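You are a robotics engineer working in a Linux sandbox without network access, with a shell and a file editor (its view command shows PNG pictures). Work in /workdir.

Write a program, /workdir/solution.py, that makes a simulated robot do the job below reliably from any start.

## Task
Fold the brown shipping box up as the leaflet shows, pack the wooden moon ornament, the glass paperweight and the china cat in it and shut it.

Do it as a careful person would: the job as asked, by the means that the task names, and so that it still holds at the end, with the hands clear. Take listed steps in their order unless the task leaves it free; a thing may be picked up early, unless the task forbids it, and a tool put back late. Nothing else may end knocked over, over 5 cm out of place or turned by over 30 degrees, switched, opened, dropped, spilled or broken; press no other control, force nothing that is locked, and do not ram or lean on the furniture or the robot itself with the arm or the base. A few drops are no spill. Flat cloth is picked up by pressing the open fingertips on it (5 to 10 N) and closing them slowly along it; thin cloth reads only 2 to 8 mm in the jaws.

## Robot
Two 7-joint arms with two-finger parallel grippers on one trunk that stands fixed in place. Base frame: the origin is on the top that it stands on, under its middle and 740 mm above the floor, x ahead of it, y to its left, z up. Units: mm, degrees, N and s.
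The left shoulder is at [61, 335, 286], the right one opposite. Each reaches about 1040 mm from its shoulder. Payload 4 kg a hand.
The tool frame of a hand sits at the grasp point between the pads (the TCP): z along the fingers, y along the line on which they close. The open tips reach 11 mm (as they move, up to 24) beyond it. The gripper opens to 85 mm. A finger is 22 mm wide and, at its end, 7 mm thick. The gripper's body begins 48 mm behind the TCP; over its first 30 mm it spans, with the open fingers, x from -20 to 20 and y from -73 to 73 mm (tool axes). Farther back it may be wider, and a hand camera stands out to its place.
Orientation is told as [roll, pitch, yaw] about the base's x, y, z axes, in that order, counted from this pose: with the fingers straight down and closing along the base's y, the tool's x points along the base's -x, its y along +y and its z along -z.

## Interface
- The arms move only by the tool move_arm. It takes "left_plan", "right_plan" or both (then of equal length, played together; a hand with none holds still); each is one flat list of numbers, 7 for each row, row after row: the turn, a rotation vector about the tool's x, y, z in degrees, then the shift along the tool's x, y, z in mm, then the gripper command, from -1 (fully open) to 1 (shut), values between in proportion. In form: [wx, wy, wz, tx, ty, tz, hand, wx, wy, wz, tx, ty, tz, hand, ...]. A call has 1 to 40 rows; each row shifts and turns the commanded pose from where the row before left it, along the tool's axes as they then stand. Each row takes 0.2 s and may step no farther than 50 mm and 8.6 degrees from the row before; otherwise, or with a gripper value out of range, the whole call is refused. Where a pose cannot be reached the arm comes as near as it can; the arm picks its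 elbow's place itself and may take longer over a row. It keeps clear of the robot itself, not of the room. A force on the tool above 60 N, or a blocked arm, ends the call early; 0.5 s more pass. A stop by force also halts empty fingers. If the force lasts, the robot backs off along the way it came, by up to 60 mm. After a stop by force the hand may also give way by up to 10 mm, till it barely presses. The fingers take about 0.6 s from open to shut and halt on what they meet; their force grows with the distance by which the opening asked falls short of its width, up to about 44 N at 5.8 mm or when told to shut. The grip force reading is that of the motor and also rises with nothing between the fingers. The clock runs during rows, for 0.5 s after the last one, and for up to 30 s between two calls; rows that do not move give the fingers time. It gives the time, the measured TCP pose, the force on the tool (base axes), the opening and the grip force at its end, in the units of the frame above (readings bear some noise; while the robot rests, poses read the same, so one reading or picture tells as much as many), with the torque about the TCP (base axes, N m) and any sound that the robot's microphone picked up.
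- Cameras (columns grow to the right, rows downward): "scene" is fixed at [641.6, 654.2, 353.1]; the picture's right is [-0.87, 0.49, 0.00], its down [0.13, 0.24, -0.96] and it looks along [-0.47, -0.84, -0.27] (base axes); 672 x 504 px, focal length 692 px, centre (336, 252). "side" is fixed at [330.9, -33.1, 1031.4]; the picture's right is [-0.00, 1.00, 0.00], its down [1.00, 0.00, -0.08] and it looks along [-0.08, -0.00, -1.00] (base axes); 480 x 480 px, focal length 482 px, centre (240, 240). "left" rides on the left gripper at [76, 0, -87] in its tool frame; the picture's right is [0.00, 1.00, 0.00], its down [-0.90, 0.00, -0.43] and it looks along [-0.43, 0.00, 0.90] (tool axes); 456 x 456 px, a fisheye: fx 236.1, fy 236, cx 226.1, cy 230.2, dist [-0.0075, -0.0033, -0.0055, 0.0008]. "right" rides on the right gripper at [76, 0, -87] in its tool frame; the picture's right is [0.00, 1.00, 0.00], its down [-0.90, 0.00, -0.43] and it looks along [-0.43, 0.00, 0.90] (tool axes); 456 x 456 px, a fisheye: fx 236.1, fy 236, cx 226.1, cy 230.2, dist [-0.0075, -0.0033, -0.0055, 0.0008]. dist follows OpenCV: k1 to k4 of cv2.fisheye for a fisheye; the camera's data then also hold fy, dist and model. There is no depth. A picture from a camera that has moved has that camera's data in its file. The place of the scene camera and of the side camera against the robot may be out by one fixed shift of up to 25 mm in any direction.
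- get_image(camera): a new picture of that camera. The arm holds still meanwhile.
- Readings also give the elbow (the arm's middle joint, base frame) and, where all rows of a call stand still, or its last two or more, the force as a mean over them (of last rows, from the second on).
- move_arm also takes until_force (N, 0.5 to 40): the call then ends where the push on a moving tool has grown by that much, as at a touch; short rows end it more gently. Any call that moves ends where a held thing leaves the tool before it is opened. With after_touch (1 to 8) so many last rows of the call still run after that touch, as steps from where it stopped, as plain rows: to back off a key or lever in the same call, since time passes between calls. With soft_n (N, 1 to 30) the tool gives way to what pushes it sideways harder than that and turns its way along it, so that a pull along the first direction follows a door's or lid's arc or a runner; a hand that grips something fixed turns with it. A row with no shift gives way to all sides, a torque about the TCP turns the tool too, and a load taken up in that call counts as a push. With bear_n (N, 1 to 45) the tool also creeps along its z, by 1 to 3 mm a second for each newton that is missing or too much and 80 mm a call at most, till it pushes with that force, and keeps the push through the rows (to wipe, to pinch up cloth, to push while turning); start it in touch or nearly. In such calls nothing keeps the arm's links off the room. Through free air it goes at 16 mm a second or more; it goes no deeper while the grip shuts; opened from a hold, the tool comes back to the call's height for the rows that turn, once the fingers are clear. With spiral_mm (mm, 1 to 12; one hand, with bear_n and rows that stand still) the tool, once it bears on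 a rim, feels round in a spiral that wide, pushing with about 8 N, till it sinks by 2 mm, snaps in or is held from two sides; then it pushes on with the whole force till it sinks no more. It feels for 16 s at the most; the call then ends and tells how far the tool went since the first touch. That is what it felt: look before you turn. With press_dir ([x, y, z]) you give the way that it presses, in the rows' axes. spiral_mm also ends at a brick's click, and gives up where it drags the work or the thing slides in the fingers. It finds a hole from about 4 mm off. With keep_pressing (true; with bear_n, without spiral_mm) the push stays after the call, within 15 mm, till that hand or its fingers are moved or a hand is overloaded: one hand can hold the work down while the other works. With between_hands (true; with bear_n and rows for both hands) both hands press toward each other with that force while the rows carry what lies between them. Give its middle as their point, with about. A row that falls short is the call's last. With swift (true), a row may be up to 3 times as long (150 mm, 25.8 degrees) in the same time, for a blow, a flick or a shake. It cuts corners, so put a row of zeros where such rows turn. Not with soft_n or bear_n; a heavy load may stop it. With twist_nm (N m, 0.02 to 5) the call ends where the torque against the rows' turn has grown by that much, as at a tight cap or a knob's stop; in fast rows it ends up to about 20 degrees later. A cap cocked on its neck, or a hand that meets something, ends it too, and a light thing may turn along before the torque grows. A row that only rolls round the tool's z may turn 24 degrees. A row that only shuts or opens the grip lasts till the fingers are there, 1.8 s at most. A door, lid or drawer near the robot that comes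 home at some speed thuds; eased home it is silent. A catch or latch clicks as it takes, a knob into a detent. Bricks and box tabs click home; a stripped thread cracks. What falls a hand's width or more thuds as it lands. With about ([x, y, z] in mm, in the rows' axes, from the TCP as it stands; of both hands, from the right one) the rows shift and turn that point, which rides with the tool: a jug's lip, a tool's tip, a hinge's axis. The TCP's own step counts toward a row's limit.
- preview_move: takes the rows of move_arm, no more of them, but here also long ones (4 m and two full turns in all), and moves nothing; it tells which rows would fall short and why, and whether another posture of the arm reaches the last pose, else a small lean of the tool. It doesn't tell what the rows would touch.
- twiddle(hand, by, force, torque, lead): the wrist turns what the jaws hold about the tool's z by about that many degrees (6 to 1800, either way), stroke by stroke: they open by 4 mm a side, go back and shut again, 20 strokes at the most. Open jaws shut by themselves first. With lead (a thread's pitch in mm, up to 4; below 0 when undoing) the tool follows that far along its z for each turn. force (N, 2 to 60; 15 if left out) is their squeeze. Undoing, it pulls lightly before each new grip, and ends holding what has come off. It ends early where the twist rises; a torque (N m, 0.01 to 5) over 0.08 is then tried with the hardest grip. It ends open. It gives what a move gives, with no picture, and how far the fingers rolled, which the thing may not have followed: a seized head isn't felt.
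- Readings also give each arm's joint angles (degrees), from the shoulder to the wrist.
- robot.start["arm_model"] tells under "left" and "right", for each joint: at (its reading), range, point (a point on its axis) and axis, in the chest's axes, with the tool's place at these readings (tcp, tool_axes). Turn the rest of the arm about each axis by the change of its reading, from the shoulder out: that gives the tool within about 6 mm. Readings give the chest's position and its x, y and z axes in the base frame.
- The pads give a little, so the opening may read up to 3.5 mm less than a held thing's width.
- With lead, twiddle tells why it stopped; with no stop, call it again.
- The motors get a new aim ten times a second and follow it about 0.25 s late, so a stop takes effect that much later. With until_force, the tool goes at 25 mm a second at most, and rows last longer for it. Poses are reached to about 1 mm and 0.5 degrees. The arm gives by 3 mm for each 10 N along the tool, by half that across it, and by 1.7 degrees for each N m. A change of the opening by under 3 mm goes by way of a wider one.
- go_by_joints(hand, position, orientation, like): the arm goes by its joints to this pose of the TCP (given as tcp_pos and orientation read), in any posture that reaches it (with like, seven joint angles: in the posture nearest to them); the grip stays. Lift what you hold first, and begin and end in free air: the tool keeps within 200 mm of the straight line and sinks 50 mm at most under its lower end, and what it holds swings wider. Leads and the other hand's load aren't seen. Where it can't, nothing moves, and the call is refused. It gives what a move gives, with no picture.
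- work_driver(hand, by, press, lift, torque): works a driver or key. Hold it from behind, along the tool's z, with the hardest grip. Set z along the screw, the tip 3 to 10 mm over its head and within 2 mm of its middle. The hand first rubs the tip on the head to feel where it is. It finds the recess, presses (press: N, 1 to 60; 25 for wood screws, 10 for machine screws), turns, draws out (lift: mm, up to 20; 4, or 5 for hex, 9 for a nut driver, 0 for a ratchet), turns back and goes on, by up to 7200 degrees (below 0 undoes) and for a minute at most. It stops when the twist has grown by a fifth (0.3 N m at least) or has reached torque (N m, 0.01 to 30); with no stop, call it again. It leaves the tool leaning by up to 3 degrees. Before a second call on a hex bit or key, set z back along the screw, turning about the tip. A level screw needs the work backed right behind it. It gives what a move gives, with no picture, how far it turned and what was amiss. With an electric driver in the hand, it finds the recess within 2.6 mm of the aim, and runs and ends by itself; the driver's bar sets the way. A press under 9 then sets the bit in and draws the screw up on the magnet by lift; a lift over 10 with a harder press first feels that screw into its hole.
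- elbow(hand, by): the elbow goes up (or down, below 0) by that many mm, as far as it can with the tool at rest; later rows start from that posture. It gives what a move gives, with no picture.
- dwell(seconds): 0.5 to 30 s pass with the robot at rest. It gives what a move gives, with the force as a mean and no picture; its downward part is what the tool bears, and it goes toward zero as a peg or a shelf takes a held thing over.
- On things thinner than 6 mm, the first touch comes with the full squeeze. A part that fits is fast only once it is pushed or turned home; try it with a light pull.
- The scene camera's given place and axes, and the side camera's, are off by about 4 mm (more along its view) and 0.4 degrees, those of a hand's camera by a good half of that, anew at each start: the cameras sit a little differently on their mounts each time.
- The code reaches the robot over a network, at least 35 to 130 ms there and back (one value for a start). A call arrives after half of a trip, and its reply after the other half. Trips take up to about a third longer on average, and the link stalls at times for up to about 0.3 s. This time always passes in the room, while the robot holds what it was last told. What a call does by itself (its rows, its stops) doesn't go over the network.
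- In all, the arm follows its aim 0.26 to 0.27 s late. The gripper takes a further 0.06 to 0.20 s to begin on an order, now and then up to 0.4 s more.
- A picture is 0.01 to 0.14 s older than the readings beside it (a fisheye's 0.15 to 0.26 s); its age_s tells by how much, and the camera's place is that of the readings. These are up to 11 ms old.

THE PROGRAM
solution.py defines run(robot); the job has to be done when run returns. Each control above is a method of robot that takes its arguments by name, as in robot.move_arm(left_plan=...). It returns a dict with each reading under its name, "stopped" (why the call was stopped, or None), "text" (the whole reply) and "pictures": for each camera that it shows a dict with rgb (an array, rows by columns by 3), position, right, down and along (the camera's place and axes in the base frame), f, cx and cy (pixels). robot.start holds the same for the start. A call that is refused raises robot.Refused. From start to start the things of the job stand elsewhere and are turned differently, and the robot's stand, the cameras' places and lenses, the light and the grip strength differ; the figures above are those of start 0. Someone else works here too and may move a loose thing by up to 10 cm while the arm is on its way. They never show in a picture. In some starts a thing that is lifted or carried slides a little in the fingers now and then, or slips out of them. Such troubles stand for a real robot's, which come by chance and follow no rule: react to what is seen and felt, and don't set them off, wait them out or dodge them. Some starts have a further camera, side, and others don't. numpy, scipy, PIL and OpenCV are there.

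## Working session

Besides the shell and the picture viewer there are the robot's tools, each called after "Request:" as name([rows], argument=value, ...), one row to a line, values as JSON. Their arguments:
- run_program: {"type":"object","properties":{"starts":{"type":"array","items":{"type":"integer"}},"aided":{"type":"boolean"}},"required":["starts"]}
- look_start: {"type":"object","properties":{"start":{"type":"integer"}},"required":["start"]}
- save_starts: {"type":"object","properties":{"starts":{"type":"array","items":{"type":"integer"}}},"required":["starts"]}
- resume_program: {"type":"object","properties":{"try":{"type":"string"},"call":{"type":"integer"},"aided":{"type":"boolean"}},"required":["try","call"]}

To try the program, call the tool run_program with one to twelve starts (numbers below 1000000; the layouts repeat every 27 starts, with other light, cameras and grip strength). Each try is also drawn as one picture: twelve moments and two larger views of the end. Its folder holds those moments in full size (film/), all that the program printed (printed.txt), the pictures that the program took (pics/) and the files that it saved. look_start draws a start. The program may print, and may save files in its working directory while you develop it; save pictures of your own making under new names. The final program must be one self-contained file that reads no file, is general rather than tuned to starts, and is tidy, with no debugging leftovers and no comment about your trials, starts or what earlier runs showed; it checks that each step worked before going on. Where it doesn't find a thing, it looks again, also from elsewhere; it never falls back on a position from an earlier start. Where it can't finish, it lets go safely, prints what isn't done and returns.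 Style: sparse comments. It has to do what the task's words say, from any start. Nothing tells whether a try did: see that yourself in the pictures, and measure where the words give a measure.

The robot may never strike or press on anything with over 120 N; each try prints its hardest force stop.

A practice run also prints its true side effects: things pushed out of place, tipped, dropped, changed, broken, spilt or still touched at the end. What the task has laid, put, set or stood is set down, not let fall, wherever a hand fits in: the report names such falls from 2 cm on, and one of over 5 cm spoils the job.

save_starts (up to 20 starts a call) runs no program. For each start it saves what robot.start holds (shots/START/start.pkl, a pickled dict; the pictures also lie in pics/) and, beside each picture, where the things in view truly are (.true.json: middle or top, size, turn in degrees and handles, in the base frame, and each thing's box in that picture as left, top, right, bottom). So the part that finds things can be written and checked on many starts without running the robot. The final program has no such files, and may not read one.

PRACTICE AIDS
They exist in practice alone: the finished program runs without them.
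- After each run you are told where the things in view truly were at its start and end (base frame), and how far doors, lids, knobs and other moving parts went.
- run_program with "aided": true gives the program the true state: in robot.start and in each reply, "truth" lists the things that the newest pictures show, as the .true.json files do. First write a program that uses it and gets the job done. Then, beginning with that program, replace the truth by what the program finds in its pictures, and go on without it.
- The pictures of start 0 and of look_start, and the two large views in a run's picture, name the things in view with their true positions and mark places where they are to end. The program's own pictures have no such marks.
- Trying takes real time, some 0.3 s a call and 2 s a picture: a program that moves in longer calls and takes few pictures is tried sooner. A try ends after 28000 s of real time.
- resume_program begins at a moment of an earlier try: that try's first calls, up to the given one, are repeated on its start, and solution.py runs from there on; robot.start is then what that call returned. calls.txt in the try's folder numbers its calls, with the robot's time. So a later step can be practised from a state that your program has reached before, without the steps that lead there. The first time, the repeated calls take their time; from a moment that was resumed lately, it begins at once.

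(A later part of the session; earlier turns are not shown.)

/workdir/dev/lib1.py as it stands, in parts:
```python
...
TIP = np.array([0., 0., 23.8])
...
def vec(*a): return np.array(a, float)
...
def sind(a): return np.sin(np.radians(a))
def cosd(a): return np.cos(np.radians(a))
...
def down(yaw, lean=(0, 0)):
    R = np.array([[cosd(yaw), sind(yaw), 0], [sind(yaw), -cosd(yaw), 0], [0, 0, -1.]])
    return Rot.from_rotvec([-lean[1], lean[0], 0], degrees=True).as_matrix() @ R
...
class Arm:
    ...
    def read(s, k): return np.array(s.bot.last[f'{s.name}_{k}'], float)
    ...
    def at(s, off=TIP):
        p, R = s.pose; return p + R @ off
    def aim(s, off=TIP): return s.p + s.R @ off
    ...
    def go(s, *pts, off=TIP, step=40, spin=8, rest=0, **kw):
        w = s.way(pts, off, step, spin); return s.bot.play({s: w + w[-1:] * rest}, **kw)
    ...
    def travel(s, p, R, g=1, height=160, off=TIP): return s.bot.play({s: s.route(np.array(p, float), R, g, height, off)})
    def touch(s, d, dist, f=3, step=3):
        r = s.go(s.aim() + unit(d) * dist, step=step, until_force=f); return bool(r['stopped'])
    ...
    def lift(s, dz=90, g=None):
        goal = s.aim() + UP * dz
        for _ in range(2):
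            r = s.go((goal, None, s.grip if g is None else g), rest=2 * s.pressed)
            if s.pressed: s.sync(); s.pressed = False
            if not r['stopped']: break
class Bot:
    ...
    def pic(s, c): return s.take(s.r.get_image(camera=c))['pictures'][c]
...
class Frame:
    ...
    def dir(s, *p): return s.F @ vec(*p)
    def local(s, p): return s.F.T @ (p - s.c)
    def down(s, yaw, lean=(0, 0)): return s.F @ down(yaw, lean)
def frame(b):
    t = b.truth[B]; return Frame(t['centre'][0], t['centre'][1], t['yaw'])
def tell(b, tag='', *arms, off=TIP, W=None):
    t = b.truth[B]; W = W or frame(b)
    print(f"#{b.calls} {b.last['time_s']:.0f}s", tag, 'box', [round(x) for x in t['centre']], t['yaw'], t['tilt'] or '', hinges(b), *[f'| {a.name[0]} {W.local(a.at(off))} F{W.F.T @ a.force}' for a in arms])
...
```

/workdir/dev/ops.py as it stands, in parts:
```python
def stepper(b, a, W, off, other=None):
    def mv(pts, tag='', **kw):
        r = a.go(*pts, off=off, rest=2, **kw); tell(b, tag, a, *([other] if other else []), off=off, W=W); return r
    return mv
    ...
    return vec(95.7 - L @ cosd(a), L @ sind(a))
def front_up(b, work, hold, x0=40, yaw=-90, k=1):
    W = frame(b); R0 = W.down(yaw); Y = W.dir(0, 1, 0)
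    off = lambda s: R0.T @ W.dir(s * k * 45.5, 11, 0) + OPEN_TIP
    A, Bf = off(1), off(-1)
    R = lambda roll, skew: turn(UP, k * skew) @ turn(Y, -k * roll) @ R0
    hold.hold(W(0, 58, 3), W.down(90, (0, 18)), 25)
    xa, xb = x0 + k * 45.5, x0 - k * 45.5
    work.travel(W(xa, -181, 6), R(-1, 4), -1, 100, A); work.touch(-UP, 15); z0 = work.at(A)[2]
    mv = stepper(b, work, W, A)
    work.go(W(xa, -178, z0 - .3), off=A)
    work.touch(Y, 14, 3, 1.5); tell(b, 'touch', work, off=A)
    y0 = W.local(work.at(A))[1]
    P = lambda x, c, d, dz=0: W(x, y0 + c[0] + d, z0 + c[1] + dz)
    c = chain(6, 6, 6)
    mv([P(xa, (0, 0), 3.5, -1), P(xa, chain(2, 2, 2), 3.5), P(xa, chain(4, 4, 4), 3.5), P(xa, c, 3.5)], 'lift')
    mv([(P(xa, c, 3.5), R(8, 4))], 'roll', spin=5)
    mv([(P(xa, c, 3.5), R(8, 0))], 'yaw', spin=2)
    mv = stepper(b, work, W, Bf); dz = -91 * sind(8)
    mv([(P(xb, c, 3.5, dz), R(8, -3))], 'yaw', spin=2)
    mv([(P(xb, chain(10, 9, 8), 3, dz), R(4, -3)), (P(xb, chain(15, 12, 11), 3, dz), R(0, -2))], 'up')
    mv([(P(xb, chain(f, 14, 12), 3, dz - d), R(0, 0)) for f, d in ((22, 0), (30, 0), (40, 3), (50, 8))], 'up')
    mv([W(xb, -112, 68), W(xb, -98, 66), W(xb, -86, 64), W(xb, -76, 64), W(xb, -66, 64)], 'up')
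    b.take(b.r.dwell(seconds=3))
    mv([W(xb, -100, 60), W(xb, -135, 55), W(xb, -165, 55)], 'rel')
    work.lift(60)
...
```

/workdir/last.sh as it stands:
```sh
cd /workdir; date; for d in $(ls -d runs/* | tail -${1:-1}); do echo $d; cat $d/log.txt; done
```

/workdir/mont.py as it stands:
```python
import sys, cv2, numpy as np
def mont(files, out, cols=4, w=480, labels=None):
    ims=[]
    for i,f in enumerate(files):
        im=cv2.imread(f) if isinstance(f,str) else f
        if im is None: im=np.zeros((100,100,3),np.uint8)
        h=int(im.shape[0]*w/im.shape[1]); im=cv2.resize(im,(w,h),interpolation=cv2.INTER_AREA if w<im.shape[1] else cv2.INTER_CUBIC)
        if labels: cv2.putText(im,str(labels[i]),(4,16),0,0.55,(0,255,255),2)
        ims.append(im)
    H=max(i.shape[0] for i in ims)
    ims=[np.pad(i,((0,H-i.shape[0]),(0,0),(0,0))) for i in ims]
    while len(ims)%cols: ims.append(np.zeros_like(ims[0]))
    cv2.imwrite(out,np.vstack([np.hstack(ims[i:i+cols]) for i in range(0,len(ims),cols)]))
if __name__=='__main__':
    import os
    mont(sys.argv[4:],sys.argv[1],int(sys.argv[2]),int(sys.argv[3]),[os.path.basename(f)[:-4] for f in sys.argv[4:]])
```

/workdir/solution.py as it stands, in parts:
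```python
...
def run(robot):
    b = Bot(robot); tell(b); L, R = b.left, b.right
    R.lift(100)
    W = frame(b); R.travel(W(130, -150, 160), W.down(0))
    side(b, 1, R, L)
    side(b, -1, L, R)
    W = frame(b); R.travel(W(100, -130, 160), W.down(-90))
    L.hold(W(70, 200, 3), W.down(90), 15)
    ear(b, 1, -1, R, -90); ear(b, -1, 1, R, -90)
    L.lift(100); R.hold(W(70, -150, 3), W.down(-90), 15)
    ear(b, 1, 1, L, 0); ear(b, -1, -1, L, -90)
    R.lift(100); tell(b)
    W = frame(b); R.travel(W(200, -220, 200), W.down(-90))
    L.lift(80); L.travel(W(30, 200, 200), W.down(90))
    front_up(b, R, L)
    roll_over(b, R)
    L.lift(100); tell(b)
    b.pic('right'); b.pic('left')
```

View /workdir/start0/pics/000_side.png

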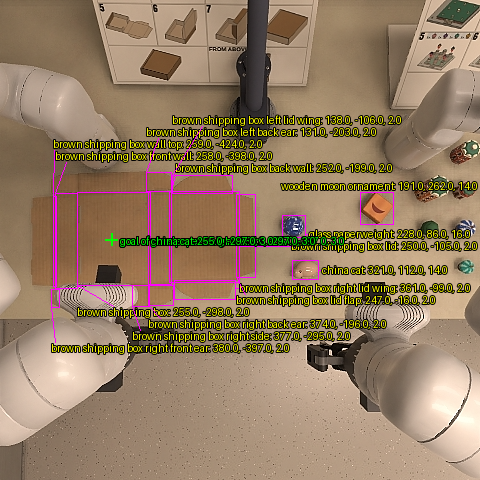

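View /workdir/runs/026_start17/film.png

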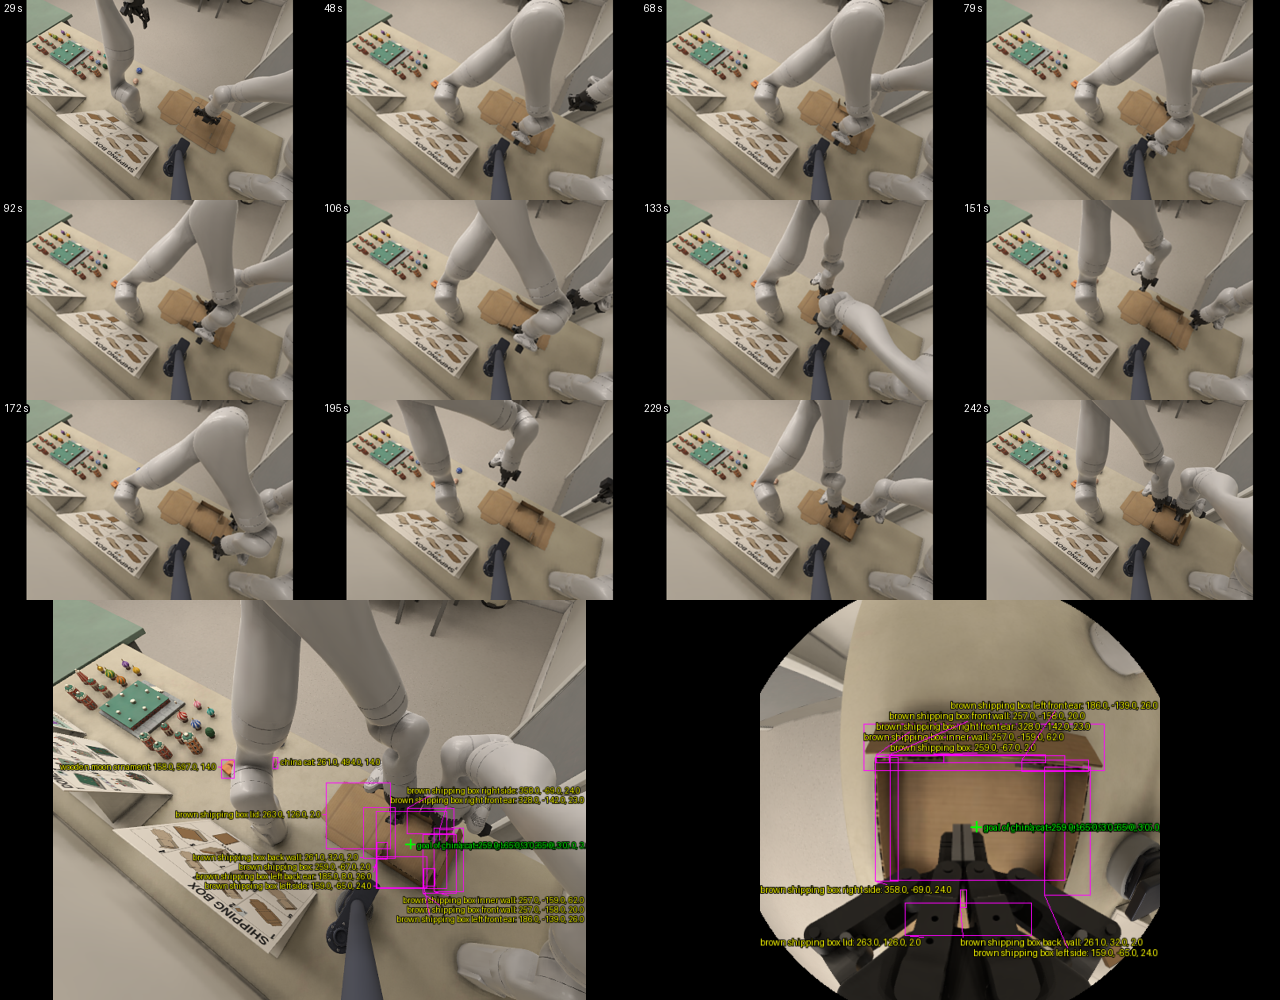

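```bash
cd /workdir; python3 mont.py m1.png 2 600 runs/026_start17/pics/141_right.png runs/026_start17/pics/142_left.png; cat shots/17/pics/*side*.true.json | head -c 3500; cat dev/layouts.py | head -60
```

```text
{"time_s": 0.0, "things": [{"name": "brown shipping box", "centre": [184.0, 147.0, 2.0], "size": [198.0, 153.0, 3.0], "yaw": -10.0, "tilt": 0, "foot_top_z": [0.0, 3.0], "box": [82, 244, 202, 370]}, {"name": "wooden moon ornament", "centre": [158.0, 597.0, 14.0], "size": [48.0, 48.0, 28.0], "yaw": -8.0, "tilt": 0, "foot_top_z": [0.0, 28.0], "box": [267, 135, 299, 154]}, {"name": "brown shipping box inside", "top": [184.0, 149.0, 3.0], "size": [171.0, 116.0], "yaw": -10.0}, {"name": "glass paperweight", "centre": [352.0, 532.0, 16.0], "size": [48.0, 48.0, 31.0], "yaw": -74.0, "tilt": 0, "foot_top_z": [0.0, 31.0], "box": [320, 210, 344, 234]}, {"name": "china cat", "centre": [261.0, 494.0, 14.0], "size": [55.0, 40.0, 27.0], "yaw": 14.0, "tilt": 0, "foot_top_z": [0.0, 28.0], "box": [272, 195, 299, 217]}, {"name": "brown shipping box right front ear", "centre": [286.0, 26.0, 2.0], "handles": [[278.0, 5.0, 2.0]], "moves": "turns", "axis": [-0.99, 0.17, 0.0], "pivot": [292.0, 54.0, 2.0], "now": -0.0, "shut_open": [90.0, 0.0], "box": [117, 371, 153, 402]}, {"name": "brown shipping box right side", "centre": [304.0, 127.0, 2.0], "moves": "turns", "axis": [-0.17, -0.99, 0.0], "pivot": [282.0, 131.0, 2.0], "now": 0.0, "shut_open": [90.0, 0.0], "box": [141, 323, 215, 388]}, {"name": "brown shipping box front wall", "centre": [167.0, 50.0, 2.0], "moves": "turns", "axis": [-0.99, 0.17, 0.0], "pivot": [171.0, 72.0, 2.0], "now": -0.0, "shut_open": [90.0, 0.0], "box": [63, 290, 139, 385]}, {"name": "brown shipping box wall top", "centre": [163.0, 24.0, 2.0], "moves": "turns",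 "axis": [-0.99, 0.17, 0.0], "pivot": [163.0, 28.0, 2.0], "now": -0.0, "shut_open": [90.0, 0.0], "box": [62, 305, 120, 385]}, {"name": "brown shipping box inner wall", "centre": [158.0, -1.0, 2.0], "handles": [[156.0, -15.0, 2.0]], "moves": "turns", "axis": [-0.99, 0.17, 0.0], "pivot": [162.0, 21.0, 2.0], "now": 0.0, "shut_open": [90.0, 0.0], "box": [45, 306, 117, 398]}, {"name": "brown shipping box right back ear", "centre": [321.0, 224.0, 2.0], "handles": [[320.0, 243.0, 2.0]], "moves": "turns", "axis": [0.99, -0.17, 0.0], "pivot": [317.0, 199.0, 2.0], "now": 0.0, "shut_open": [90.0, 0.0], "box": [202, 308, 232, 340]}, {"name": "brown shipping box lid flap", "centre": [232.0, 426.0, 2.0], "handles": [[234.0, 437.0, 2.0]], "moves": "turns", "axis": [0.99, -0.17, 0.0], "pivot": [229.0, 408.0, 2.0], "now": 0.0, "shut_open": [90.0, 0.0], "box": [221, 187, 284, 260]}, {"name": "brown shipping box right lid wing", "centre": [328.0, 322.0, 2.0], "handles": [[341.0, 330.0, 2.0]], "moves": "turns", "axis": [-0.17, -0.99, 0.0], "pivot": [310.0, 322.0, 2.0], "now": 0.0, "shut_open": [90.0, 0.0], "box": [222, 265, 278, 308]}, {"name": "brown shipping box back wall", "centre": [201.0, 245.0, 2.0], "moves": "turns", "axis": [0.99, -0.17, 0.0], "pivot": [197.0, 223.0, 2.0], "now": -0.0, "shut_open": [90.0, 0.0], "box": [144, 230, 221, 321]}, {"name": "model tree", "centre": [235.0, 770.0, 22.0], "size": [32.0, 32.0, 44.0], "yaw": 90.0, "tilt": 0, "foot_top_z": [0.0, 44.0]}, {"name": "brown shipping box lid", "centre": [217.0, 338.0, 2.0], "moves": "turns", "axis": [0.99, -0.17, 0.0], "pivot": [205.0, 267.0, 2.0], "now": 0.0, "shut_open": [90.0, 0.0], "box": [164, 191, 275, 306]}]}import json,glob,numpy as np
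EDGE={0:410,1:390,2:270,4:340,9:390,11:275,13:370,14:425,17:420,21:380,25:305,26:368}
FOOT={3:((310,190),(400,-215)),5:((380,-65),(330,-480)),6:((420,370),(390,-35)),7:((310,50),(290,-370)),8:((315,370),(240,-45)),10:((260,50),(350,-360)),12:((320,-80),(285,-490)),15:((440,270),(385,-160)),16:((410,210),(425,-220)),18:((390,30),(345,-390)),19:((315,10),(285,-410)),20:((320,290),(385,-130)),22:((390,300),(425,-130)),23:((275,370),(280,-50)),24:((310,20),(310,-400))}
def truth(s):
    T={}
    for f in glob.glob(f'/workdir/shots/{s}/pics/*.true.json'):
        t=json.load(open(f)); t=t['things'] if isinstance(t,dict) else t
        for x in t: T[x['name']]=x
    return T
HALF=[(0,-172),(96,-172),(96,-128),(100.5,-121.5),(102,-133),(131,-133),(143,-112),(144.5,-74),(144.5,74),(143,108),(132,126),(100,126),(95,129),(132,170),(132,246),(96,259),(90,266),(79,303),(0,303)]
OUT=np.array(HALF+[(-x,y) for x,y in HALF[::-1]],float)
if __name__=='__main__':
    import cv2,sys
    sys.path.insert(0,'/workdir'); from mont import mont
    ims=[]
    for s in range(27):
        T=truth(s); im=np.full((270,450,3),255,np.uint8)
        b=T['brown shipping box']; m=1 if s in EDGE else -1
        P=lambda x,y:(int(225+m*y*.36),int(70+x*.36))
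        a=np.radians(b['yaw']); R=np.array([[np.cos(a),-np.sin(a)],[np.sin(a),np.cos(a)]])
        W=lambda Q:np.array([P(*(R@q+b['centre'][:2])) for q in Q])
        cv2.fillPoly(im,[W(OUT)],(150,190,220)); cv2.polylines(im,[W(np.array([(-99,-76),(99,-76),(99,76),(-99,76)]))],True,(0,60,120))
        for c in ((60,330),(60,-330),(0,0)): cv2.circle(im,P(*c),17,(90,90,90),-1)
        for c in ((60,330),(60,-330)): cv2.circle(im,P(*c),int(245*.36),(200,200,200),1)
        if s in EDGE: cv2.line(im,P(EDGE[s],-600),P(EDGE[s],600),(0,0,0),1)
        else: cv2.line(im,P(*FOOT[s][0]),P(*FOOT[s][1]),(0,0,255),2)
        for n,t in T.items():
            if n.startswith('brown'): continue
            col={'wooden moon ornament':(0,120,255),'glass paperweight':(255,0,0),'china cat':(200,100,255)}.get(n,(0,160,0))
            if 'centre' in t: cv2.circle(im,P(*t['centre'][:2]),9,col,-1)
        cv2.putText(im,str(s),(5,20),0,.7,(0,0,0),2); cv2.rectangle(im,(0,0),(449,269),(0,0,0))
        ims.append(im)
    ims.append(ims[0]*0)
    cv2.imwrite('/workdir/m1.png',np.vstack([np.hstack(ims[i:i+4]) for i in range(0,28,4)]))
```

```bash
cd /workdir/dev; cat > e10.py <<'EOF'
def top(fw, tot, r, n=1.5):
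    a = np.radians([fw, fw + tot / 2, fw + tot]); L = vec(45, 6.7, r)
    return -76.5 - L @ np.cos(a) - n * np.sin(a[2]), 1.5 + L @ np.sin(a) - n * np.cos(a[2])
def run(robot):
    b = Bot(robot); tell(b); L, R = b.left, b.right
    W = frame(b); work = R; x = 0
    T = lambda l: W.down(-90, (0, l)); oi = T(0).T @ W.dir(0, 11, 0) + TIP; oo = T(0).T @ W.dir(0, -11, 0) + TIP
    P = lambda fw, tot, r, n=1.5, l=0: (W(x, *top(fw, tot, r, n)), T(l))
    work.travel(W(x, -160, 62), T(0), 1, 120, oi)
    mv = stepper(b, work, W, oi)
    mv([W(x, -140, 62), W(x, -120, 70), W(x, -100, 78), P(88, 5, 34)], 'up')
    for t in (25, 45, 65, 80, 90):
        mv([P(89, t - 8, 34 + t / 12, 0), P(89, t, 34 + t / 12, 0)], f'over {t}')
    mv = stepper(b, work, W, oo)
    for t, r in ((92, 19), (100, 20), (110, 22), (120, 24), (130, 27), (140, 30), (150, 32), (160, 34), (170, 35), (180, 35)):
        mv([P(89, t, r, -1, max(0, t - 120) / 5)], f'down {t}')
        if np.linalg.norm(work.force) > 30: break
    b.pic('right'); b.pic('left')
    for n in (-4, -7, -10):
        if np.linalg.norm(work.force) > 30: break
        r = mv([P(89, 180, 35, n, 12)], f'push {n}')
    mv([work.aim(oo) + W.dir(0, 15, 5)], 'rel')
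    work.lift(80); tell(b)
EOF
cat lib1.py ops.py e10.py > ../solution.py
```

```text
(no output)
```

Request:
resume_program(try="026_start17", call=97, aided=true)

```text
start 17: the program ran to its end; ended at 250 s after 24 calls; force stops 0; side effects: order box is still touched; picture: runs/027_start17/film.png
truly, at the start (base frame, mm): brown shipping box middle [184.0, 147.0, 2.0], turned -10.0 degrees; wooden moon ornament middle [158.0, 597.0, 14.0], turned -8.0 degrees; brown shipping box inside top [184.0, 149.0, 3.0], turned -10.0 degrees; glass paperweight middle [352.0, 532.0, 16.0], turned -74.0 degrees; china cat middle [261.0, 494.0, 14.0], turned 14.0 degrees; brown shipping box right front ear middle [286.0, 26.0, 2.0], turned to -0.0 degrees (shut 90.0, open 0.0); brown shipping box right side middle [304.0, 127.0, 2.0], turned to 0.0 degrees (shut 90.0, open 0.0); brown shipping box front wall middle [167.0, 50.0, 2.0], turned to -0.0 degrees (shut 90.0, open 0.0); brown shipping box wall top middle [163.0, 24.0, 2.0], turned to -0.0 degrees (shut 90.0, open 0.0); brown shipping box inner wall middle [158.0, -1.0, 2.0], turned to 0.0 degrees (shut 90.0, open 0.0); brown shipping box right back ear middle [321.0, 224.0, 2.0], turned to 0.0 degrees (shut 90.0, open 0.0); brown shipping box lid flap middle [232.0, 426.0, 2.0], turned to 0.0 degrees (shut 90.0, open 0.0); brown shipping box right lid wing middle [328.0, 322.0, 2.0], turned to 0.0 degrees (shut 90.0, open 0.0); brown shipping box back wall middle [201.0, 245.0, 2.0], turned to -0.0 degrees (shut 90.0, open 0.0); model tree middle [235.0, 770.0, 22.0], turned 90.0 degrees; brown shipping box lid middle [217.0, 338.0, 2.0], turned to 0.0 degrees (shut 90.0, open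 0.0)
truly, at the end (base frame, mm): brown shipping box middle [259.0, -52.0, 1.0], turned 0.0 degrees; wooden moon ornament middle [158.0, 597.0, 14.0], turned -8.0 degrees; brown shipping box inside top [259.0, -50.0, 3.0], turned 0.0 degrees; glass paperweight middle [352.0, 532.0, 16.0], turned -74.0 degrees; china cat middle [261.0, 494.0, 14.0], turned 14.0 degrees; brown shipping box back wall middle [259.0, 47.0, 1.0], turned to 0.2 degrees (shut 90.0, open 0.0); brown shipping box right back ear middle [334.0, 22.0, 26.0], turned to 88.1 degrees (shut 90.0, open 0.0); brown shipping box left back ear middle [182.0, 23.0, 27.0], turned to 86.2 degrees (shut 90.0, open 0.0); brown shipping box right side middle [359.0, -52.0, 24.0], turned to 86.1 degrees (shut 90.0, open 0.0); brown shipping box right front ear middle [331.0, -124.0, 26.0], turned to 92.6 degrees (shut 90.0, open 0.0); brown shipping box left front ear middle [185.0, -125.0, 28.0], turned to 90.2 degrees (shut 90.0, open 0.0); brown shipping box left side middle [157.0, -52.0, 24.0], turned to 81.6 degrees (shut 90.0, open 0.0); brown shipping box front wall middle [259.0, -151.0, 2.0], turned to 0.9 degrees (shut 90.0, open 0.0); brown shipping box lid middle [258.0, 141.0, 2.0], turned to -0.1 degrees (shut 90.0, open 0.0); brown shipping box wall top middle [259.0, -177.0, 2.0], turned to 0.5 degrees (shut 90.0, open 0.0); brown shipping box inner wall middle [259.0, -202.0, 3.0], turned to 0.3 degrees (shut 90.0, open 0.0)
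truly, parts that move: brown shipping box right front ear turns from 90 (shut) to 0 (open) degrees: -0 at the start, -64.3 to 161.4 on the way, 92.6 at the end; brown shipping box right side turns from 90 (shut) to 0 (open) degrees: 0 at the start, 0 to 156.4 on the way, 86.1 at the end; brown shipping box front wall turns from 90 (shut) to 0 (open) degrees: -0 at the start, -0.1 to 1 on the way, 0.9 at the end; brown shipping box wall top turns from 90 (shut) to 0 (open) degrees: -0 at the start, -0.2 to 0.5 on the way, 0.5 at the end; brown shipping box inner wall turns from 90 (shut) to 0 (open) degrees: 0 at the start, 0 to 0.3 on the way, 0.3 at the end; brown shipping box right back ear turns from 90 (shut) to 0 (open) degrees: 0 at the start, -64.2 to 153.9 on the way, 88.1 at the end; brown shipping box lid flap turns from 90 (shut) to 0 (open) degrees: 0 at the start, 0 to 0.1 on the way, 0.1 at the end; brown shipping box right lid wing turns from 90 (shut) to 0 (open) degrees: 0 at the start, 0 to 0.2 on the way, 0.1 at the end
```

```bash
/workdir/last.sh
```

```text
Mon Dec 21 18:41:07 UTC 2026
runs/027_start17
#0 221s  box [259, -52, 1] 0.0  RS=86 LS=82 RFE=93 LFE=90 RBE=88 LBE=86 FW=1
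#2 225s up box [259, -52, 1] 0.0  RS=86 LS=82 RFE=93 LFE=90 RBE=88 LBE=86 FW=1 | r [  1.8 -76.5  88. ] F[-0.1  0.5  0.5]
#3 226s over 25 box [259, -52, 1] 0.0  RS=86 LS=82 RFE=93 LFE=90 RBE=88 LBE=86 FW=1 | r [  2.2 -60.   86.6] F[-0.2  0.  -0. ]
#4 228s over 45 box [259, -52, 1] 0.0  RS=86 LS=82 RFE=93 LFE=90 RBE=88 LBE=86 FW=1 | r [  1.2 -46.6  80.1] F[-0.1  0.  -0. ]
#5 229s over 65 box [259, -52, 1] 0.0  RS=86 LS=82 RFE=93 LFE=90 RBE=88 LBE=86 FW=1 | r [  0.6 -36.7  70.8] F[ 0.2  0.2 -0.1]
#6 231s over 80 box [259, -52, 1] 0.0  RS=86 LS=82 RFE=93 LFE=90 RBE=88 LBE=86 FW=1 | r [  1.3 -32.3  60.6] F[-0.5  0.1  0.1]
#7 232s over 90 box [259, -52, 1] 0.0  RS=86 LS=82 RFE=93 LFE=90 RBE=88 LBE=86 FW=1 | r [  1.1 -29.5  53.5] F[-0.1  0.3  0.1]
#8 233s down 92 box [259, -52, 1] 0.0  RS=86 LS=82 RFE=93 LFE=90 RBE=88 LBE=86 FW=1 | r [  1.1 -51.6  51.4] F[0.  0.1 0.1]
#9 234s down 100 box [259, -52, 1] 0.0  RS=86 LS=82 RFE=93 LFE=90 RBE=88 LBE=86 FW=1 | r [  1.2 -50.1  48.6] F[-0.1  0.   0.1]
#10 236s down 110 box [259, -52, 1] 0.0  RS=86 LS=82 RFE=93 LFE=90 RBE=88 LBE=86 FW=1 | r [  1.  -49.8  43.2] F[ 0.2  0.4 -0.5]
#11 237s down 120 box [259, -52, 1] 0.0  RS=86 LS=82 RFE=93 LFE=90 RBE=88 LBE=86 FW=1 | r [  0.5 -49.8  39.1] F[0.1 0.4 0. ]
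#12 238s down 130 box [259, -52, 1] 0.0  RS=86 LS=82 RFE=93 LFE=90 RBE=88 LBE=86 FW=1 | r [  0.6 -49.2  32.3] F[-0.   0.1 -0.4]
#13 239s down 140 box [259, -52, 1] 0.0  RS=86 LS=82 RFE=93 LFE=90 RBE=88 LBE=86 FW=1 | r [  0.5 -50.   26.1] F[-0.1 -0.   0.1]
#14 240s down 150 box [259, -52, 1] 0.0  RS=86 LS=82 RFE=93 LFE=90 RBE=88 LBE=86 FW=1 | r [  0.4 -53.1  21.5] F[-0.2  0.4 -0.1]
#15 242s down 160 box [259, -52, 1] 0.0  RS=86 LS=82 RFE=93 LFE=90 RBE=88 LBE=86 FW=1 | r [ -0.1 -56.8  16.7] F[0.1 0.2 0.1]
#16 243s down 170 box [259, -52, 1] 0.0  RS=86 LS=82 RFE=93 LFE=90 RBE=88 LBE=86 FW=1 | r [  0.2 -62.1  13.9] F[ 0.2  0.  -0.1]
#17 244s down 180 box [259, -52, 1] 0.0  RS=86 LS=82 RFE=93 LFE=90 RBE=88 LBE=86 FW=1 | r [  0.7 -68.4  12.9] F[-0.4 -0.3 -0. ]
#20 246s push -4 box [259, -52, 1] 0.0  RS=86 LS=82 RFE=93 LFE=90 RBE=88 LBE=86 FW=1 | r [  0.2 -71.1  13.2] F[ 0.4 -0.   0.2]
#21 247s push -7 box [259, -52, 1] 0.0  RS=86 LS=82 RFE=93 LFE=90 RBE=88 LBE=86 FW=1 | r [  0.2 -74.8  12.2] F[-0.3 -0.5 -0.1]
#22 248s push -10 box [259, -52, 1] 0.0  RS=86 LS=82 RFE=93 LFE=90 RBE=88 LBE=86 FW=1 | r [  0.3 -77.9  11.9] F[-0.1  0.1 -0.1]
#23 249s rel box [259, -52, 1] 0.0  RS=86 LS=82 RFE=93 LFE=90 RBE=88 LBE=86 FW=1 | r [  1.  -62.6  16.9] F[-0.3  0.2  0.2]
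#24 250s  box [259, -52, 1] 0.0  RS=86 LS=82 RFE=93 LFE=90 RBE=88 LBE=86 FW=1
```

```bash
cd /workdir/dev; python3 - <<'EOF'
s=open('e10.py').read()
s=s.replace("""    W = frame(b); work = R; x = 0
""","""    W = frame(b); R.travel(W(200, -220, 200), W.down(-90))
    L.lift(80); L.travel(W(30, 200, 200), W.down(90))
    front_up(b, R, L)
    W = frame(b); work = R; x = 0
""")
open('e10.py','w').write(s)
s=open('ops.py').read()
s=s.replace("W(xb, -86, 64), W(xb, -76, 64), W(xb, -66, 64)]","W(xb, -86, 64), W(xb, -76, 64)]")
open('ops.py','w').write(s)
EOF
cat lib1.py ops.py e10.py > ../solution.py
```

```text
(no output)
```

Request:
resume_program(try="026_start17", call=77, aided=true)

```text
start 17: the program ran to its end; ended at 240 s after 35 calls; force stops 0; side effects: order box is still touched; picture: runs/028_start17/film.png
truly, at the start (base frame, mm): brown shipping box middle [184.0, 147.0, 2.0], turned -10.0 degrees; wooden moon ornament middle [158.0, 597.0, 14.0], turned -8.0 degrees; brown shipping box inside top [184.0, 149.0, 3.0], turned -10.0 degrees; glass paperweight middle [352.0, 532.0, 16.0], turned -74.0 degrees; china cat middle [261.0, 494.0, 14.0], turned 14.0 degrees; brown shipping box right front ear middle [286.0, 26.0, 2.0], turned to -0.0 degrees (shut 90.0, open 0.0); brown shipping box right side middle [304.0, 127.0, 2.0], turned to 0.0 degrees (shut 90.0, open 0.0); brown shipping box front wall middle [167.0, 50.0, 2.0], turned to -0.0 degrees (shut 90.0, open 0.0); brown shipping box wall top middle [163.0, 24.0, 2.0], turned to -0.0 degrees (shut 90.0, open 0.0); brown shipping box inner wall middle [158.0, -1.0, 2.0], turned to 0.0 degrees (shut 90.0, open 0.0); brown shipping box right back ear middle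 [321.0, 224.0, 2.0], turned to 0.0 degrees (shut 90.0, open 0.0); brown shipping box lid flap middle [232.0, 426.0, 2.0], turned to 0.0 degrees (shut 90.0, open 0.0); brown shipping box right lid wing middle [328.0, 322.0, 2.0], turned to 0.0 degrees (shut 90.0, open 0.0); brown shipping box back wall middle [201.0, 245.0, 2.0], turned to -0.0 degrees (shut 90.0, open 0.0); model tree middle [235.0, 770.0, 22.0], turned 90.0 degrees; brown shipping box lid middle [217.0, 338.0, 2.0], turned to 0.0 degrees (shut 90.0, open 0.0)
truly, at the end (base frame, mm): brown shipping box middle [260.0, -51.0, 1.0], turned 1.0 degrees; wooden moon ornament middle [158.0, 597.0, 14.0], turned -8.0 degrees; brown shipping box inside top [259.0, -50.0, 3.0], turned 1.0 degrees; glass paperweight middle [352.0, 532.0, 16.0], turned -74.0 degrees; china cat middle [261.0, 494.0, 14.0], turned 14.0 degrees; brown shipping box back wall middle [259.0, 48.0, 2.0], turned to 0.5 degrees (shut 90.0, open 0.0); brown shipping box right back ear middle [333.0, 23.0, 25.0], turned to 88.1 degrees (shut 90.0, open 0.0); brown shipping box left back ear middle [184.0, 23.0, 26.0], turned to 86.2 degrees (shut 90.0, open 0.0); brown shipping box inner wall middle [260.0, -151.0, 66.0], turned to 11.4 degrees (shut 90.0, open 0.0); brown shipping box right side middle [359.0, -50.0, 24.0], turned to 88.0 degrees (shut 90.0, open 0.0); brown shipping box left side middle [159.0, -52.0, 24.0], turned to 85.9 degrees (shut 90.0, open 0.0); brown shipping box wall top middle [260.0, -155.0, 41.0], turned to 38.3 degrees (shut 90.0, open 0.0); brown shipping box lid middle [258.0, 142.0, 2.0], turned to -0.3 degrees (shut 90.0, open 0.0); brown shipping box front wall middle [260.0, -142.0, 20.0], turned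 to 52.4 degrees (shut 90.0, open 0.0); brown shipping box left front ear middle [188.0, -125.0, 26.0], turned to 90.2 degrees (shut 90.0, open 0.0); brown shipping box right front ear middle [331.0, -123.0, 25.0], turned to 92.7 degrees (shut 90.0, open 0.0)
truly, parts that move: brown shipping box right front ear turns from 90 (shut) to 0 (open) degrees: -0 at the start, -64.3 to 161.4 on the way, 92.7 at the end; brown shipping box right side turns from 90 (shut) to 0 (open) degrees: 0 at the start, 0 to 156.4 on the way, 88 at the end; brown shipping box front wall turns from 90 (shut) to 0 (open) degrees: -0 at the start, -0.1 to 91.8 on the way, 52.4 at the end; brown shipping box wall top turns from 90 (shut) to 0 (open) degrees: -0 at the start, -0.2 to 73.5 on the way, 38.3 at the end; brown shipping box inner wall turns from 90 (shut) to 0 (open) degrees: 0 at the start, 0 to 28.7 on the way, 11.4 at the end; brown shipping box right back ear turns from 90 (shut) to 0 (open) degrees: 0 at the start, -64.2 to 153.9 on the way, 88.1 at the end; brown shipping box lid flap turns from 90 (shut) to 0 (open) degrees: 0 at the start, 0 to 0.1 on the way, 0.1 at the end; brown shipping box right lid wing turns from 90 (shut) to 0 (open) degrees: 0 at the start, 0 to 0.2 on the way, 0.1 at the end
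```

```bash
/workdir/last.sh | sed 's/RBE=[0-9]* LBE=[0-9]*//'
```

```text
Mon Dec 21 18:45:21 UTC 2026
runs/028_start17
#0 185s  box [258, -52, 2] 0.0  RS=86 LS=82 RFE=93 LFE=90 
#10 205s touch box [259, -52, 1] 0.0  RS=86 LS=82 RFE=93 LFE=90  | r [  83.8 -171.1    0.4] F[ 0.1 -1.  -0.6]
#11 207s lift box [259, -52, 1] 0.0  RS=86 LS=82 RFE=93 LFE=90  FW=8 WT=5 IW=4 | r [  84.9 -168.3   20.6] F[ 0.  -5.   0.3]
#12 208s roll box [259, -51, 1] 1.0  RS=86 LS=82 RFE=93 LFE=90  FW=7 WT=5 IW=4 | r [  86.4 -167.7   20.2] F[ 0.  -4.7 -0.3]
#13 209s yaw box [259, -51, 1] 1.0  RS=86 LS=82 RFE=93 LFE=90  FW=7 WT=5 IW=4 | r [  85.9 -167.6   20.7] F[ 1.5 -7.1  0.4]
#14 211s yaw box [259, -51, 1] 0.0  RS=86 LS=82 RFE=93 LFE=90  FW=7 WT=6 IW=5 | r [  -5.6 -167.9   14.7] F[ 1.7 -8.   0.5]
#15 212s up box [259, -51, 1] 0.0  RS=86 LS=82 RFE=93 LFE=90  FW=15 WT=13 IW=12 | r [  -5.7 -158.7   36.8] F[-1.8 -7.8  2.6]
#16 214s up box [259, -51, 1] 0.0  RS=86 LS=82 RFE=93 LFE=90  FW=56 WT=10 IW=10 | r [  -2.5 -115.    70.1] F[-0.3 -2.6  1.9]
RESYNC 17 right 5.0 4.1 [ 64.8  29.1  38.8 128.  -33.5  37.3 -90.6] []
#17 216s up box [259, -51, 1] 0.0  RS=86 LS=82 RFE=93 LFE=90  FW=88 WT=5 IW=4 | r [ -2.2 -76.1  70.4] F[-0.8 -1.9  0. ]
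#19 221s rel box [259, -51, 1] 1.0  RS=86 LS=82 RFE=93 LFE=90  FW=48 WT=1 IW=1 | r [  -6.3 -166.6   56.1] F[-0.1 -0.4  0.2]
#22 226s up box [259, -51, 1] 1.0  RS=86 LS=82 RFE=93 LFE=90  FW=87 WT=4 IW=3 | r [  1.8 -78.2  87.1] F[-0.5 -0.7 -0.2]
#23 227s over 25 box [259, -51, 2] 1.0  RS=86 LS=82 RFE=98 LFE=93  FW=91 WT=12 IW=10 | r [  2.2 -61.8  86. ] F[ 0.4 -3.2  0.7]
#24 228s over 45 box [259, -51, 1] 1.0  RS=86 LS=81 RFE=117 LFE=100  FW=92 WT=27 IW=13 | r [  1.1 -49.4  80. ] F[ 1.7 -3.6  2.2]
#25 230s over 65 box [259, -51, 1] 1.0  RS=86 LS=81 RFE=118 LFE=101  FW=92 WT=46 IW=13 | r [  0.5 -38.6  70.4] F[ 0.8 -2.8  2.1]
#26 231s over 80 box [259, -51, 1] 1.0  RS=86 LS=83 RFE=117 LFE=102  FW=92 WT=60 IW=14 | r [  0.5 -33.3  60.4] F[-0.5 -2.5  4.2]
#27 233s over 90 box [259, -51, 1] 1.0  RS=86 LS=84 RFE=113 LFE=103  FW=92 WT=62 IW=22 | r [  0.7 -31.3  54.3] F[-0.8 -3.3  5.4]
#28 234s down 92 box [259, -51, 1] 1.0  RS=86 LS=84 RFE=110 LFE=103  FW=92 WT=63 IW=24 | r [  0.9 -53.3  51.9] F[-0.4 -2.6  5.7]
#29 235s down 100 box [259, -51, 1] 1.0  RS=86 LS=85 RFE=108 LFE=103  FW=91 WT=65 IW=24 | r [  0.9 -52.8  50.6] F[-0.8 -3.4  8.2]
#30 236s down 110 box [259, -51, 1] 1.0  RS=86 LS=85 RFE=108 LFE=103  FW=91 WT=66 IW=25 | r [  0.9 -52.8  49.2] F[-0.5 -7.3 19.3]
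#31 237s down 120 box [259, -51, 1] 1.0  RS=87 LS=86 RFE=108 LFE=103  FW=91 WT=68 IW=29 | r [  0.9 -52.6  47.7] F[-3.  -8.8 30.3]
#34 239s rel box [259, -51, 1] 1.0  RS=88 LS=88 RFE=103 LFE=102  FW=91 WT=74 IW=25 | r [ -0.6 -34.6  44. ] F[-0.5 -0.9  4.2]
#35 240s  box [260, -51, 1] 1.0  RS=88 LS=86 RFE=93 LFE=90  FW=52 WT=38 IW=11
```

```bash
cd /workdir/dev; cat > e10.py <<'EOF'
def run(robot):
    b = Bot(robot); tell(b); L, R = b.left, b.right
    W = frame(b); R.travel(W(200, -220, 200), W.down(-90))
    L.lift(80); L.travel(W(30, 200, 200), W.down(90))
    front_up(b, R, L)
    W = frame(b); work = R; x = 0
    T = lambda l: W.down(-90, (0, l)); oo = T(0).T @ W.dir(0, -11, 0) + TIP
    P = lambda y, z, l=0: (W(x, y, z), T(l))
    work.travel(W(x, -182, 62), T(0), 1, 120, oo)
    mv = stepper(b, work, W, oo)
    mv([P(y - 22, z) for y, z in ((-140, 62), (-120, 70), (-100, 78), (-80, 83), (-62, 84), (-48, 80))], 'up')
    mv([P(y - 22, z) for y, z in ((-36, 73), (-25, 69), (-14, 68))], 'over')
    mv([P(-39, 67)], 'back'); mv([P(-43, 66)], 'back')
    mv([P(-41.5, 58)], 'flat'); mv([P(-40.5, 50)], 'flat')
    arc = lambda f, r, d=2.5: P(-72 + r * cosd(f) - (d - 1.5) * sind(f), 47 + max(0, 2 - f / 15) - r * sind(f) - (d - 1.5) * cosd(f), max(0, f - 30) / 5)
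    for f in range(10, 91, 10):
        mv([arc(f, 32 + f / 30)], f'down {f}')
        if np.linalg.norm(work.force) > 30: break
    b.pic('right'); b.pic('left')
    for d in (5, 8, 11):
        if np.linalg.norm(work.force) > 30: break
        r = mv([arc(90, 35, d)], f'push {d}')
    mv([work.aim(oo) + W.dir(0, 15, 5)], 'rel')
    work.lift(80); tell(b)
EOF
cat lib1.py ops.py e10.py > ../solution.py
```

```text
(no output)
```

Request:
resume_program(try="026_start17", call=77, aided=true)

```text
start 17: the program ran to its end; ended at 250 s after 43 calls; force stops 0; side effects: order box is still touched; picture: runs/029_start17/film.png
truly, at the start (base frame, mm): brown shipping box middle [184.0, 147.0, 2.0], turned -10.0 degrees; wooden moon ornament middle [158.0, 597.0, 14.0], turned -8.0 degrees; brown shipping box inside top [184.0, 149.0, 3.0], turned -10.0 degrees; glass paperweight middle [352.0, 532.0, 16.0], turned -74.0 degrees; china cat middle [261.0, 494.0, 14.0], turned 14.0 degrees; brown shipping box right front ear middle [286.0, 26.0, 2.0], turned to -0.0 degrees (shut 90.0, open 0.0); brown shipping box right side middle [304.0, 127.0, 2.0], turned to 0.0 degrees (shut 90.0, open 0.0); brown shipping box front wall middle [167.0, 50.0, 2.0], turned to -0.0 degrees (shut 90.0, open 0.0); brown shipping box wall top middle [163.0, 24.0, 2.0], turned to -0.0 degrees (shut 90.0, open 0.0); brown shipping box inner wall middle [158.0, -1.0, 2.0], turned to 0.0 degrees (shut 90.0, open 0.0); brown shipping box right back ear middle [321.0, 224.0, 2.0], turned to 0.0 degrees (shut 90.0, open 0.0); brown shipping box lid flap middle [232.0, 426.0, 2.0], turned to 0.0 degrees (shut 90.0, open 0.0); brown shipping box right lid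 wing middle [328.0, 322.0, 2.0], turned to 0.0 degrees (shut 90.0, open 0.0); brown shipping box back wall middle [201.0, 245.0, 2.0], turned to -0.0 degrees (shut 90.0, open 0.0); model tree middle [235.0, 770.0, 22.0], turned 90.0 degrees; brown shipping box lid middle [217.0, 338.0, 2.0], turned to 0.0 degrees (shut 90.0, open 0.0)
truly, at the end (base frame, mm): brown shipping box middle [259.0, -53.0, 1.0], turned 0.0 degrees; wooden moon ornament middle [158.0, 597.0, 14.0], turned -8.0 degrees; brown shipping box inside top [259.0, -51.0, 3.0], turned 0.0 degrees; glass paperweight middle [352.0, 532.0, 16.0], turned -74.0 degrees; china cat middle [261.0, 494.0, 14.0], turned 14.0 degrees; brown shipping box back wall middle [259.0, 47.0, 1.0], turned to 0.2 degrees (shut 90.0, open 0.0); brown shipping box right back ear middle [334.0, 22.0, 26.0], turned to 88.1 degrees (shut 90.0, open 0.0); brown shipping box left back ear middle [181.0, 22.0, 27.0], turned to 86.2 degrees (shut 90.0, open 0.0); brown shipping box right front ear middle [331.0, -124.0, 26.0], turned to 92.6 degrees (shut 90.0, open 0.0); brown shipping box right side middle [359.0, -52.0, 24.0], turned to 86.1 degrees (shut 90.0, open 0.0); brown shipping box left front ear middle [185.0, -126.0, 28.0], turned to 90.2 degrees (shut 90.0, open 0.0); brown shipping box left side middle [157.0, -53.0, 24.0], turned to 81.6 degrees (shut 90.0, open 0.0); brown shipping box front wall middle [259.0, -152.0, 2.0], turned to 0.0 degrees (shut 90.0, open 0.0); brown shipping box lid middle [258.0, 141.0, 2.0], turned to -0.1 degrees (shut 90.0, open 0.0); brown shipping box wall top middle [259.0, -178.0, 2.0], turned to -0.2 degrees (shut 90.0, open 0.0); brown shipping box inner wall middle [259.0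, -203.0, 2.0], turned to 0.3 degrees (shut 90.0, open 0.0)
truly, parts that move: brown shipping box right front ear turns from 90 (shut) to 0 (open) degrees: -0 at the start, -0 to 92.6 on the way, 92.6 at the end; brown shipping box right side turns from 90 (shut) to 0 (open) degrees: 0 at the start, 0 to 86.2 on the way, 86.1 at the end; brown shipping box front wall turns from 90 (shut) to 0 (open) degrees: -0 at the start, -0 to -0 on the way, 0 at the end; brown shipping box wall top turns from 90 (shut) to 0 (open) degrees: -0 at the start, -0.2 to -0 on the way, -0.2 at the end; brown shipping box inner wall turns from 90 (shut) to 0 (open) degrees: 0 at the start, 0 to 0.3 on the way, 0.3 at the end; brown shipping box right back ear turns from 90 (shut) to 0 (open) degrees: 0 at the start, 0 to 88.2 on the way, 88.1 at the end; brown shipping box lid flap turns from 90 (shut) to 0 (open) degrees: 0 at the start, 0 to 0.1 on the way, 0.1 at the end; brown shipping box right lid wing turns from 90 (shut) to 0 (open) degrees: 0 at the start, 0 to 0.1 on the way, 0.1 at the end
```

```bash
/workdir/last.sh | sed 's/RBE=[0-9]* LBE=[0-9]*//' | tail -n +11
```

```text
#14 211s yaw box [259, -52, 1] 0.0  RS=86 LS=82 RFE=93 LFE=90  | r [  -2.8 -173.9   13.6] F[-0.3 -0.2 -0.1]
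#15 213s up box [259, -52, 1] 0.0  RS=86 LS=82 RFE=93 LFE=90  | r [  -5.4 -160.1   29.4] F[-0.4  0.1  0.4]
#16 215s up box [259, -52, 1] 0.0  RS=86 LS=82 RFE=93 LFE=90  | r [  -5.2 -119.    63. ] F[0.1 0.6 0.1]
#17 216s up box [259, -52, 1] 0.0  RS=86 LS=82 RFE=93 LFE=90  | r [ -4.4 -76.1  63.4] F[-0.1  0.3 -0.1]
#19 222s rel box [259, -52, 1] 0.0  RS=86 LS=82 RFE=93 LFE=90  | r [  -6.1 -166.    54.5] F[-0.1 -0.4  0.2]
#22 227s up box [259, -52, 1] 0.0  RS=86 LS=82 RFE=93 LFE=90  | r [  1.9 -67.9  80.2] F[-0.   0.3 -0.4]
#23 229s over box [259, -52, 1] 0.0  RS=86 LS=82 RFE=93 LFE=90  | r [  1.8 -35.   68.6] F[-0.   0.3 -0.5]
#24 230s back box [259, -52, 1] 0.0  RS=86 LS=82 RFE=93 LFE=90  | r [  1.8 -38.3  66.6] F[-0.1 -0.1 -0.4]
#25 231s back box [259, -52, 1] 0.0  RS=86 LS=82 RFE=93 LFE=90  | r [  1.5 -42.2  66.3] F[-0.2  0.2  0.1]
#26 232s flat box [259, -52, 1] 0.0  RS=86 LS=82 RFE=93 LFE=90  | r [  1.8 -41.6  58. ] F[0.2 0.2 0. ]
#27 233s flat box [259, -52, 1] 0.0  RS=86 LS=82 RFE=93 LFE=90  | r [  2.1 -39.8  49.7] F[ 0.2 -0.1 -0. ]
#28 234s down 10 box [259, -52, 1] 0.0  RS=86 LS=82 RFE=93 LFE=90  | r [  1.5 -40.   42. ] F[-0.   0.1 -0.2]
#29 236s down 20 box [259, -52, 1] 0.0  RS=86 LS=82 RFE=93 LFE=90  | r [  1.7 -40.7  36.3] F[ 0.1  0.1 -0.3]
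#30 237s down 30 box [259, -52, 1] 0.0  RS=86 LS=82 RFE=93 LFE=90  | r [  1.4 -43.5  29.5] F[ 0.1  0.1 -0.4]
#31 238s down 40 box [259, -52, 1] 0.0  RS=86 LS=82 RFE=93 LFE=90  | r [  1.3 -47.   24.6] F[0.1 0.2 0.3]
#32 239s down 50 box [259, -52, 1] 0.0  RS=86 LS=82 RFE=93 LFE=90  | r [  0.1 -50.6  20.2] F[ 0.1  0.2 -0.4]
#33 240s down 60 box [259, -52, 1] 0.0  RS=86 LS=82 RFE=93 LFE=90  | r [  1.  -55.5  17. ] F[-0.3 -0.4  0.1]
#34 242s down 70 box [259, -52, 1] 0.0  RS=86 LS=82 RFE=93 LFE=90  | r [  0.2 -60.6  13.9] F[ 0.  -0.4 -0.1]
#35 243s down 80 box [259, -52, 1] 0.0  RS=86 LS=82 RFE=93 LFE=90  | r [  0.5 -65.6  12.6] F[-0.  -0.1 -0.1]
#36 244s down 90 box [259, -52, 1] 0.0  RS=86 LS=82 RFE=93 LFE=90  | r [  0.2 -72.7  11.9] F[ 0.1 -0.3 -0.1]
#39 246s push 5 box [259, -52, 1] 0.0  RS=86 LS=82 RFE=93 LFE=90  | r [  0.3 -74.4  12.3] F[-0.1 -0.2 -0.1]
#40 247s push 8 box [259, -52, 1] 0.0  RS=86 LS=82 RFE=93 LFE=90  | r [  0.4 -77.6  12. ] F[ 0.3 -0.2  0.1]
#41 248s push 11 box [259, -52, 1] 0.0  RS=86 LS=82 RFE=93 LFE=90  | r [  0.6 -81.1  11.3] F[ 0.2 -0.4  0.1]
#42 249s rel box [259, -52, 1] 0.0  RS=86 LS=82 RFE=93 LFE=90  | r [  1.1 -65.9  15.3] F[0.  0.2 0. ]
#43 250s  box [259, -53, 1] 0.0  RS=86 LS=82 RFE=93 LFE=90 
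```

```bash
/workdir/last.sh | sed 's/RBE=[0-9]* LBE=[0-9]*//' | head -n 10 | cut -c1-200
```

```text
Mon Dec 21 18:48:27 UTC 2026
runs/029_start17
#0 185s  box [258, -52, 2] 0.0  RS=86 LS=82 RFE=93 LFE=90 
#10 204s touch box [259, -52, 1] 0.0  RS=86 LS=82 RFE=93 LFE=90  | r [  84.1 -176.1    0.5] F[-0.3  0.1  1. ]
#11 206s lift box [259, -52, 1] 0.0  RS=86 LS=82 RFE=93 LFE=90  | r [  85.1 -170.9   20.1] F[ 0.2  0.2 -0.1]
RESYNC 12 right 2.9 4.7 [ 25.8  30.2   4.1 145.  -28.3   2.  -80.1] ['right hand out of reach, approached as far as the arm can: row 2 (row 2: joint 4 at its end (1 is at the shoulder); short by 4.0 m
#12 208s roll box [259, -52, 1] 0.0  RS=86 LS=82 RFE=93 LFE=90  | r [  85.3 -169.8   19.2] F[-0.3  0.7 -0.5]
RESYNC 13 right 4.5 5.4 [ 25.   30.2   3.3 145.1 -28.8   1.2 -80.2] []
#13 209s yaw box [259, -52, 1] 0.0  RS=86 LS=82 RFE=93 LFE=90  | r [  86.8 -169.5   20. ] F[ 0.1 -0.1 -0.3]
RESYNC 14 right 5.8 7.1 [ 26.6  30.2   4.4 145.1 -29.3   1.2 -80.8] []
```

```bash
cd /workdir/dev; python3 - <<'EOF'
s=open('ops.py').read()
s=s.replace("""    work.touch(Y, 14, 3, 1.5); tell(b, 'touch', work, off=A)
    y0 = W.local(work.at(A))[1]
""","""    W = frame(b); y0 = -171; work.go(W(xa, -174, z0 - .3), off=A, step=2)
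""").replace("def front_up(b, work, hold, x0=40","def front_up(b, work, hold, x0=43")
open('ops.py','w').write(s)
EOF
cat lib1.py ops.py e10.py > ../solution.py
```

```text
(no output)
```

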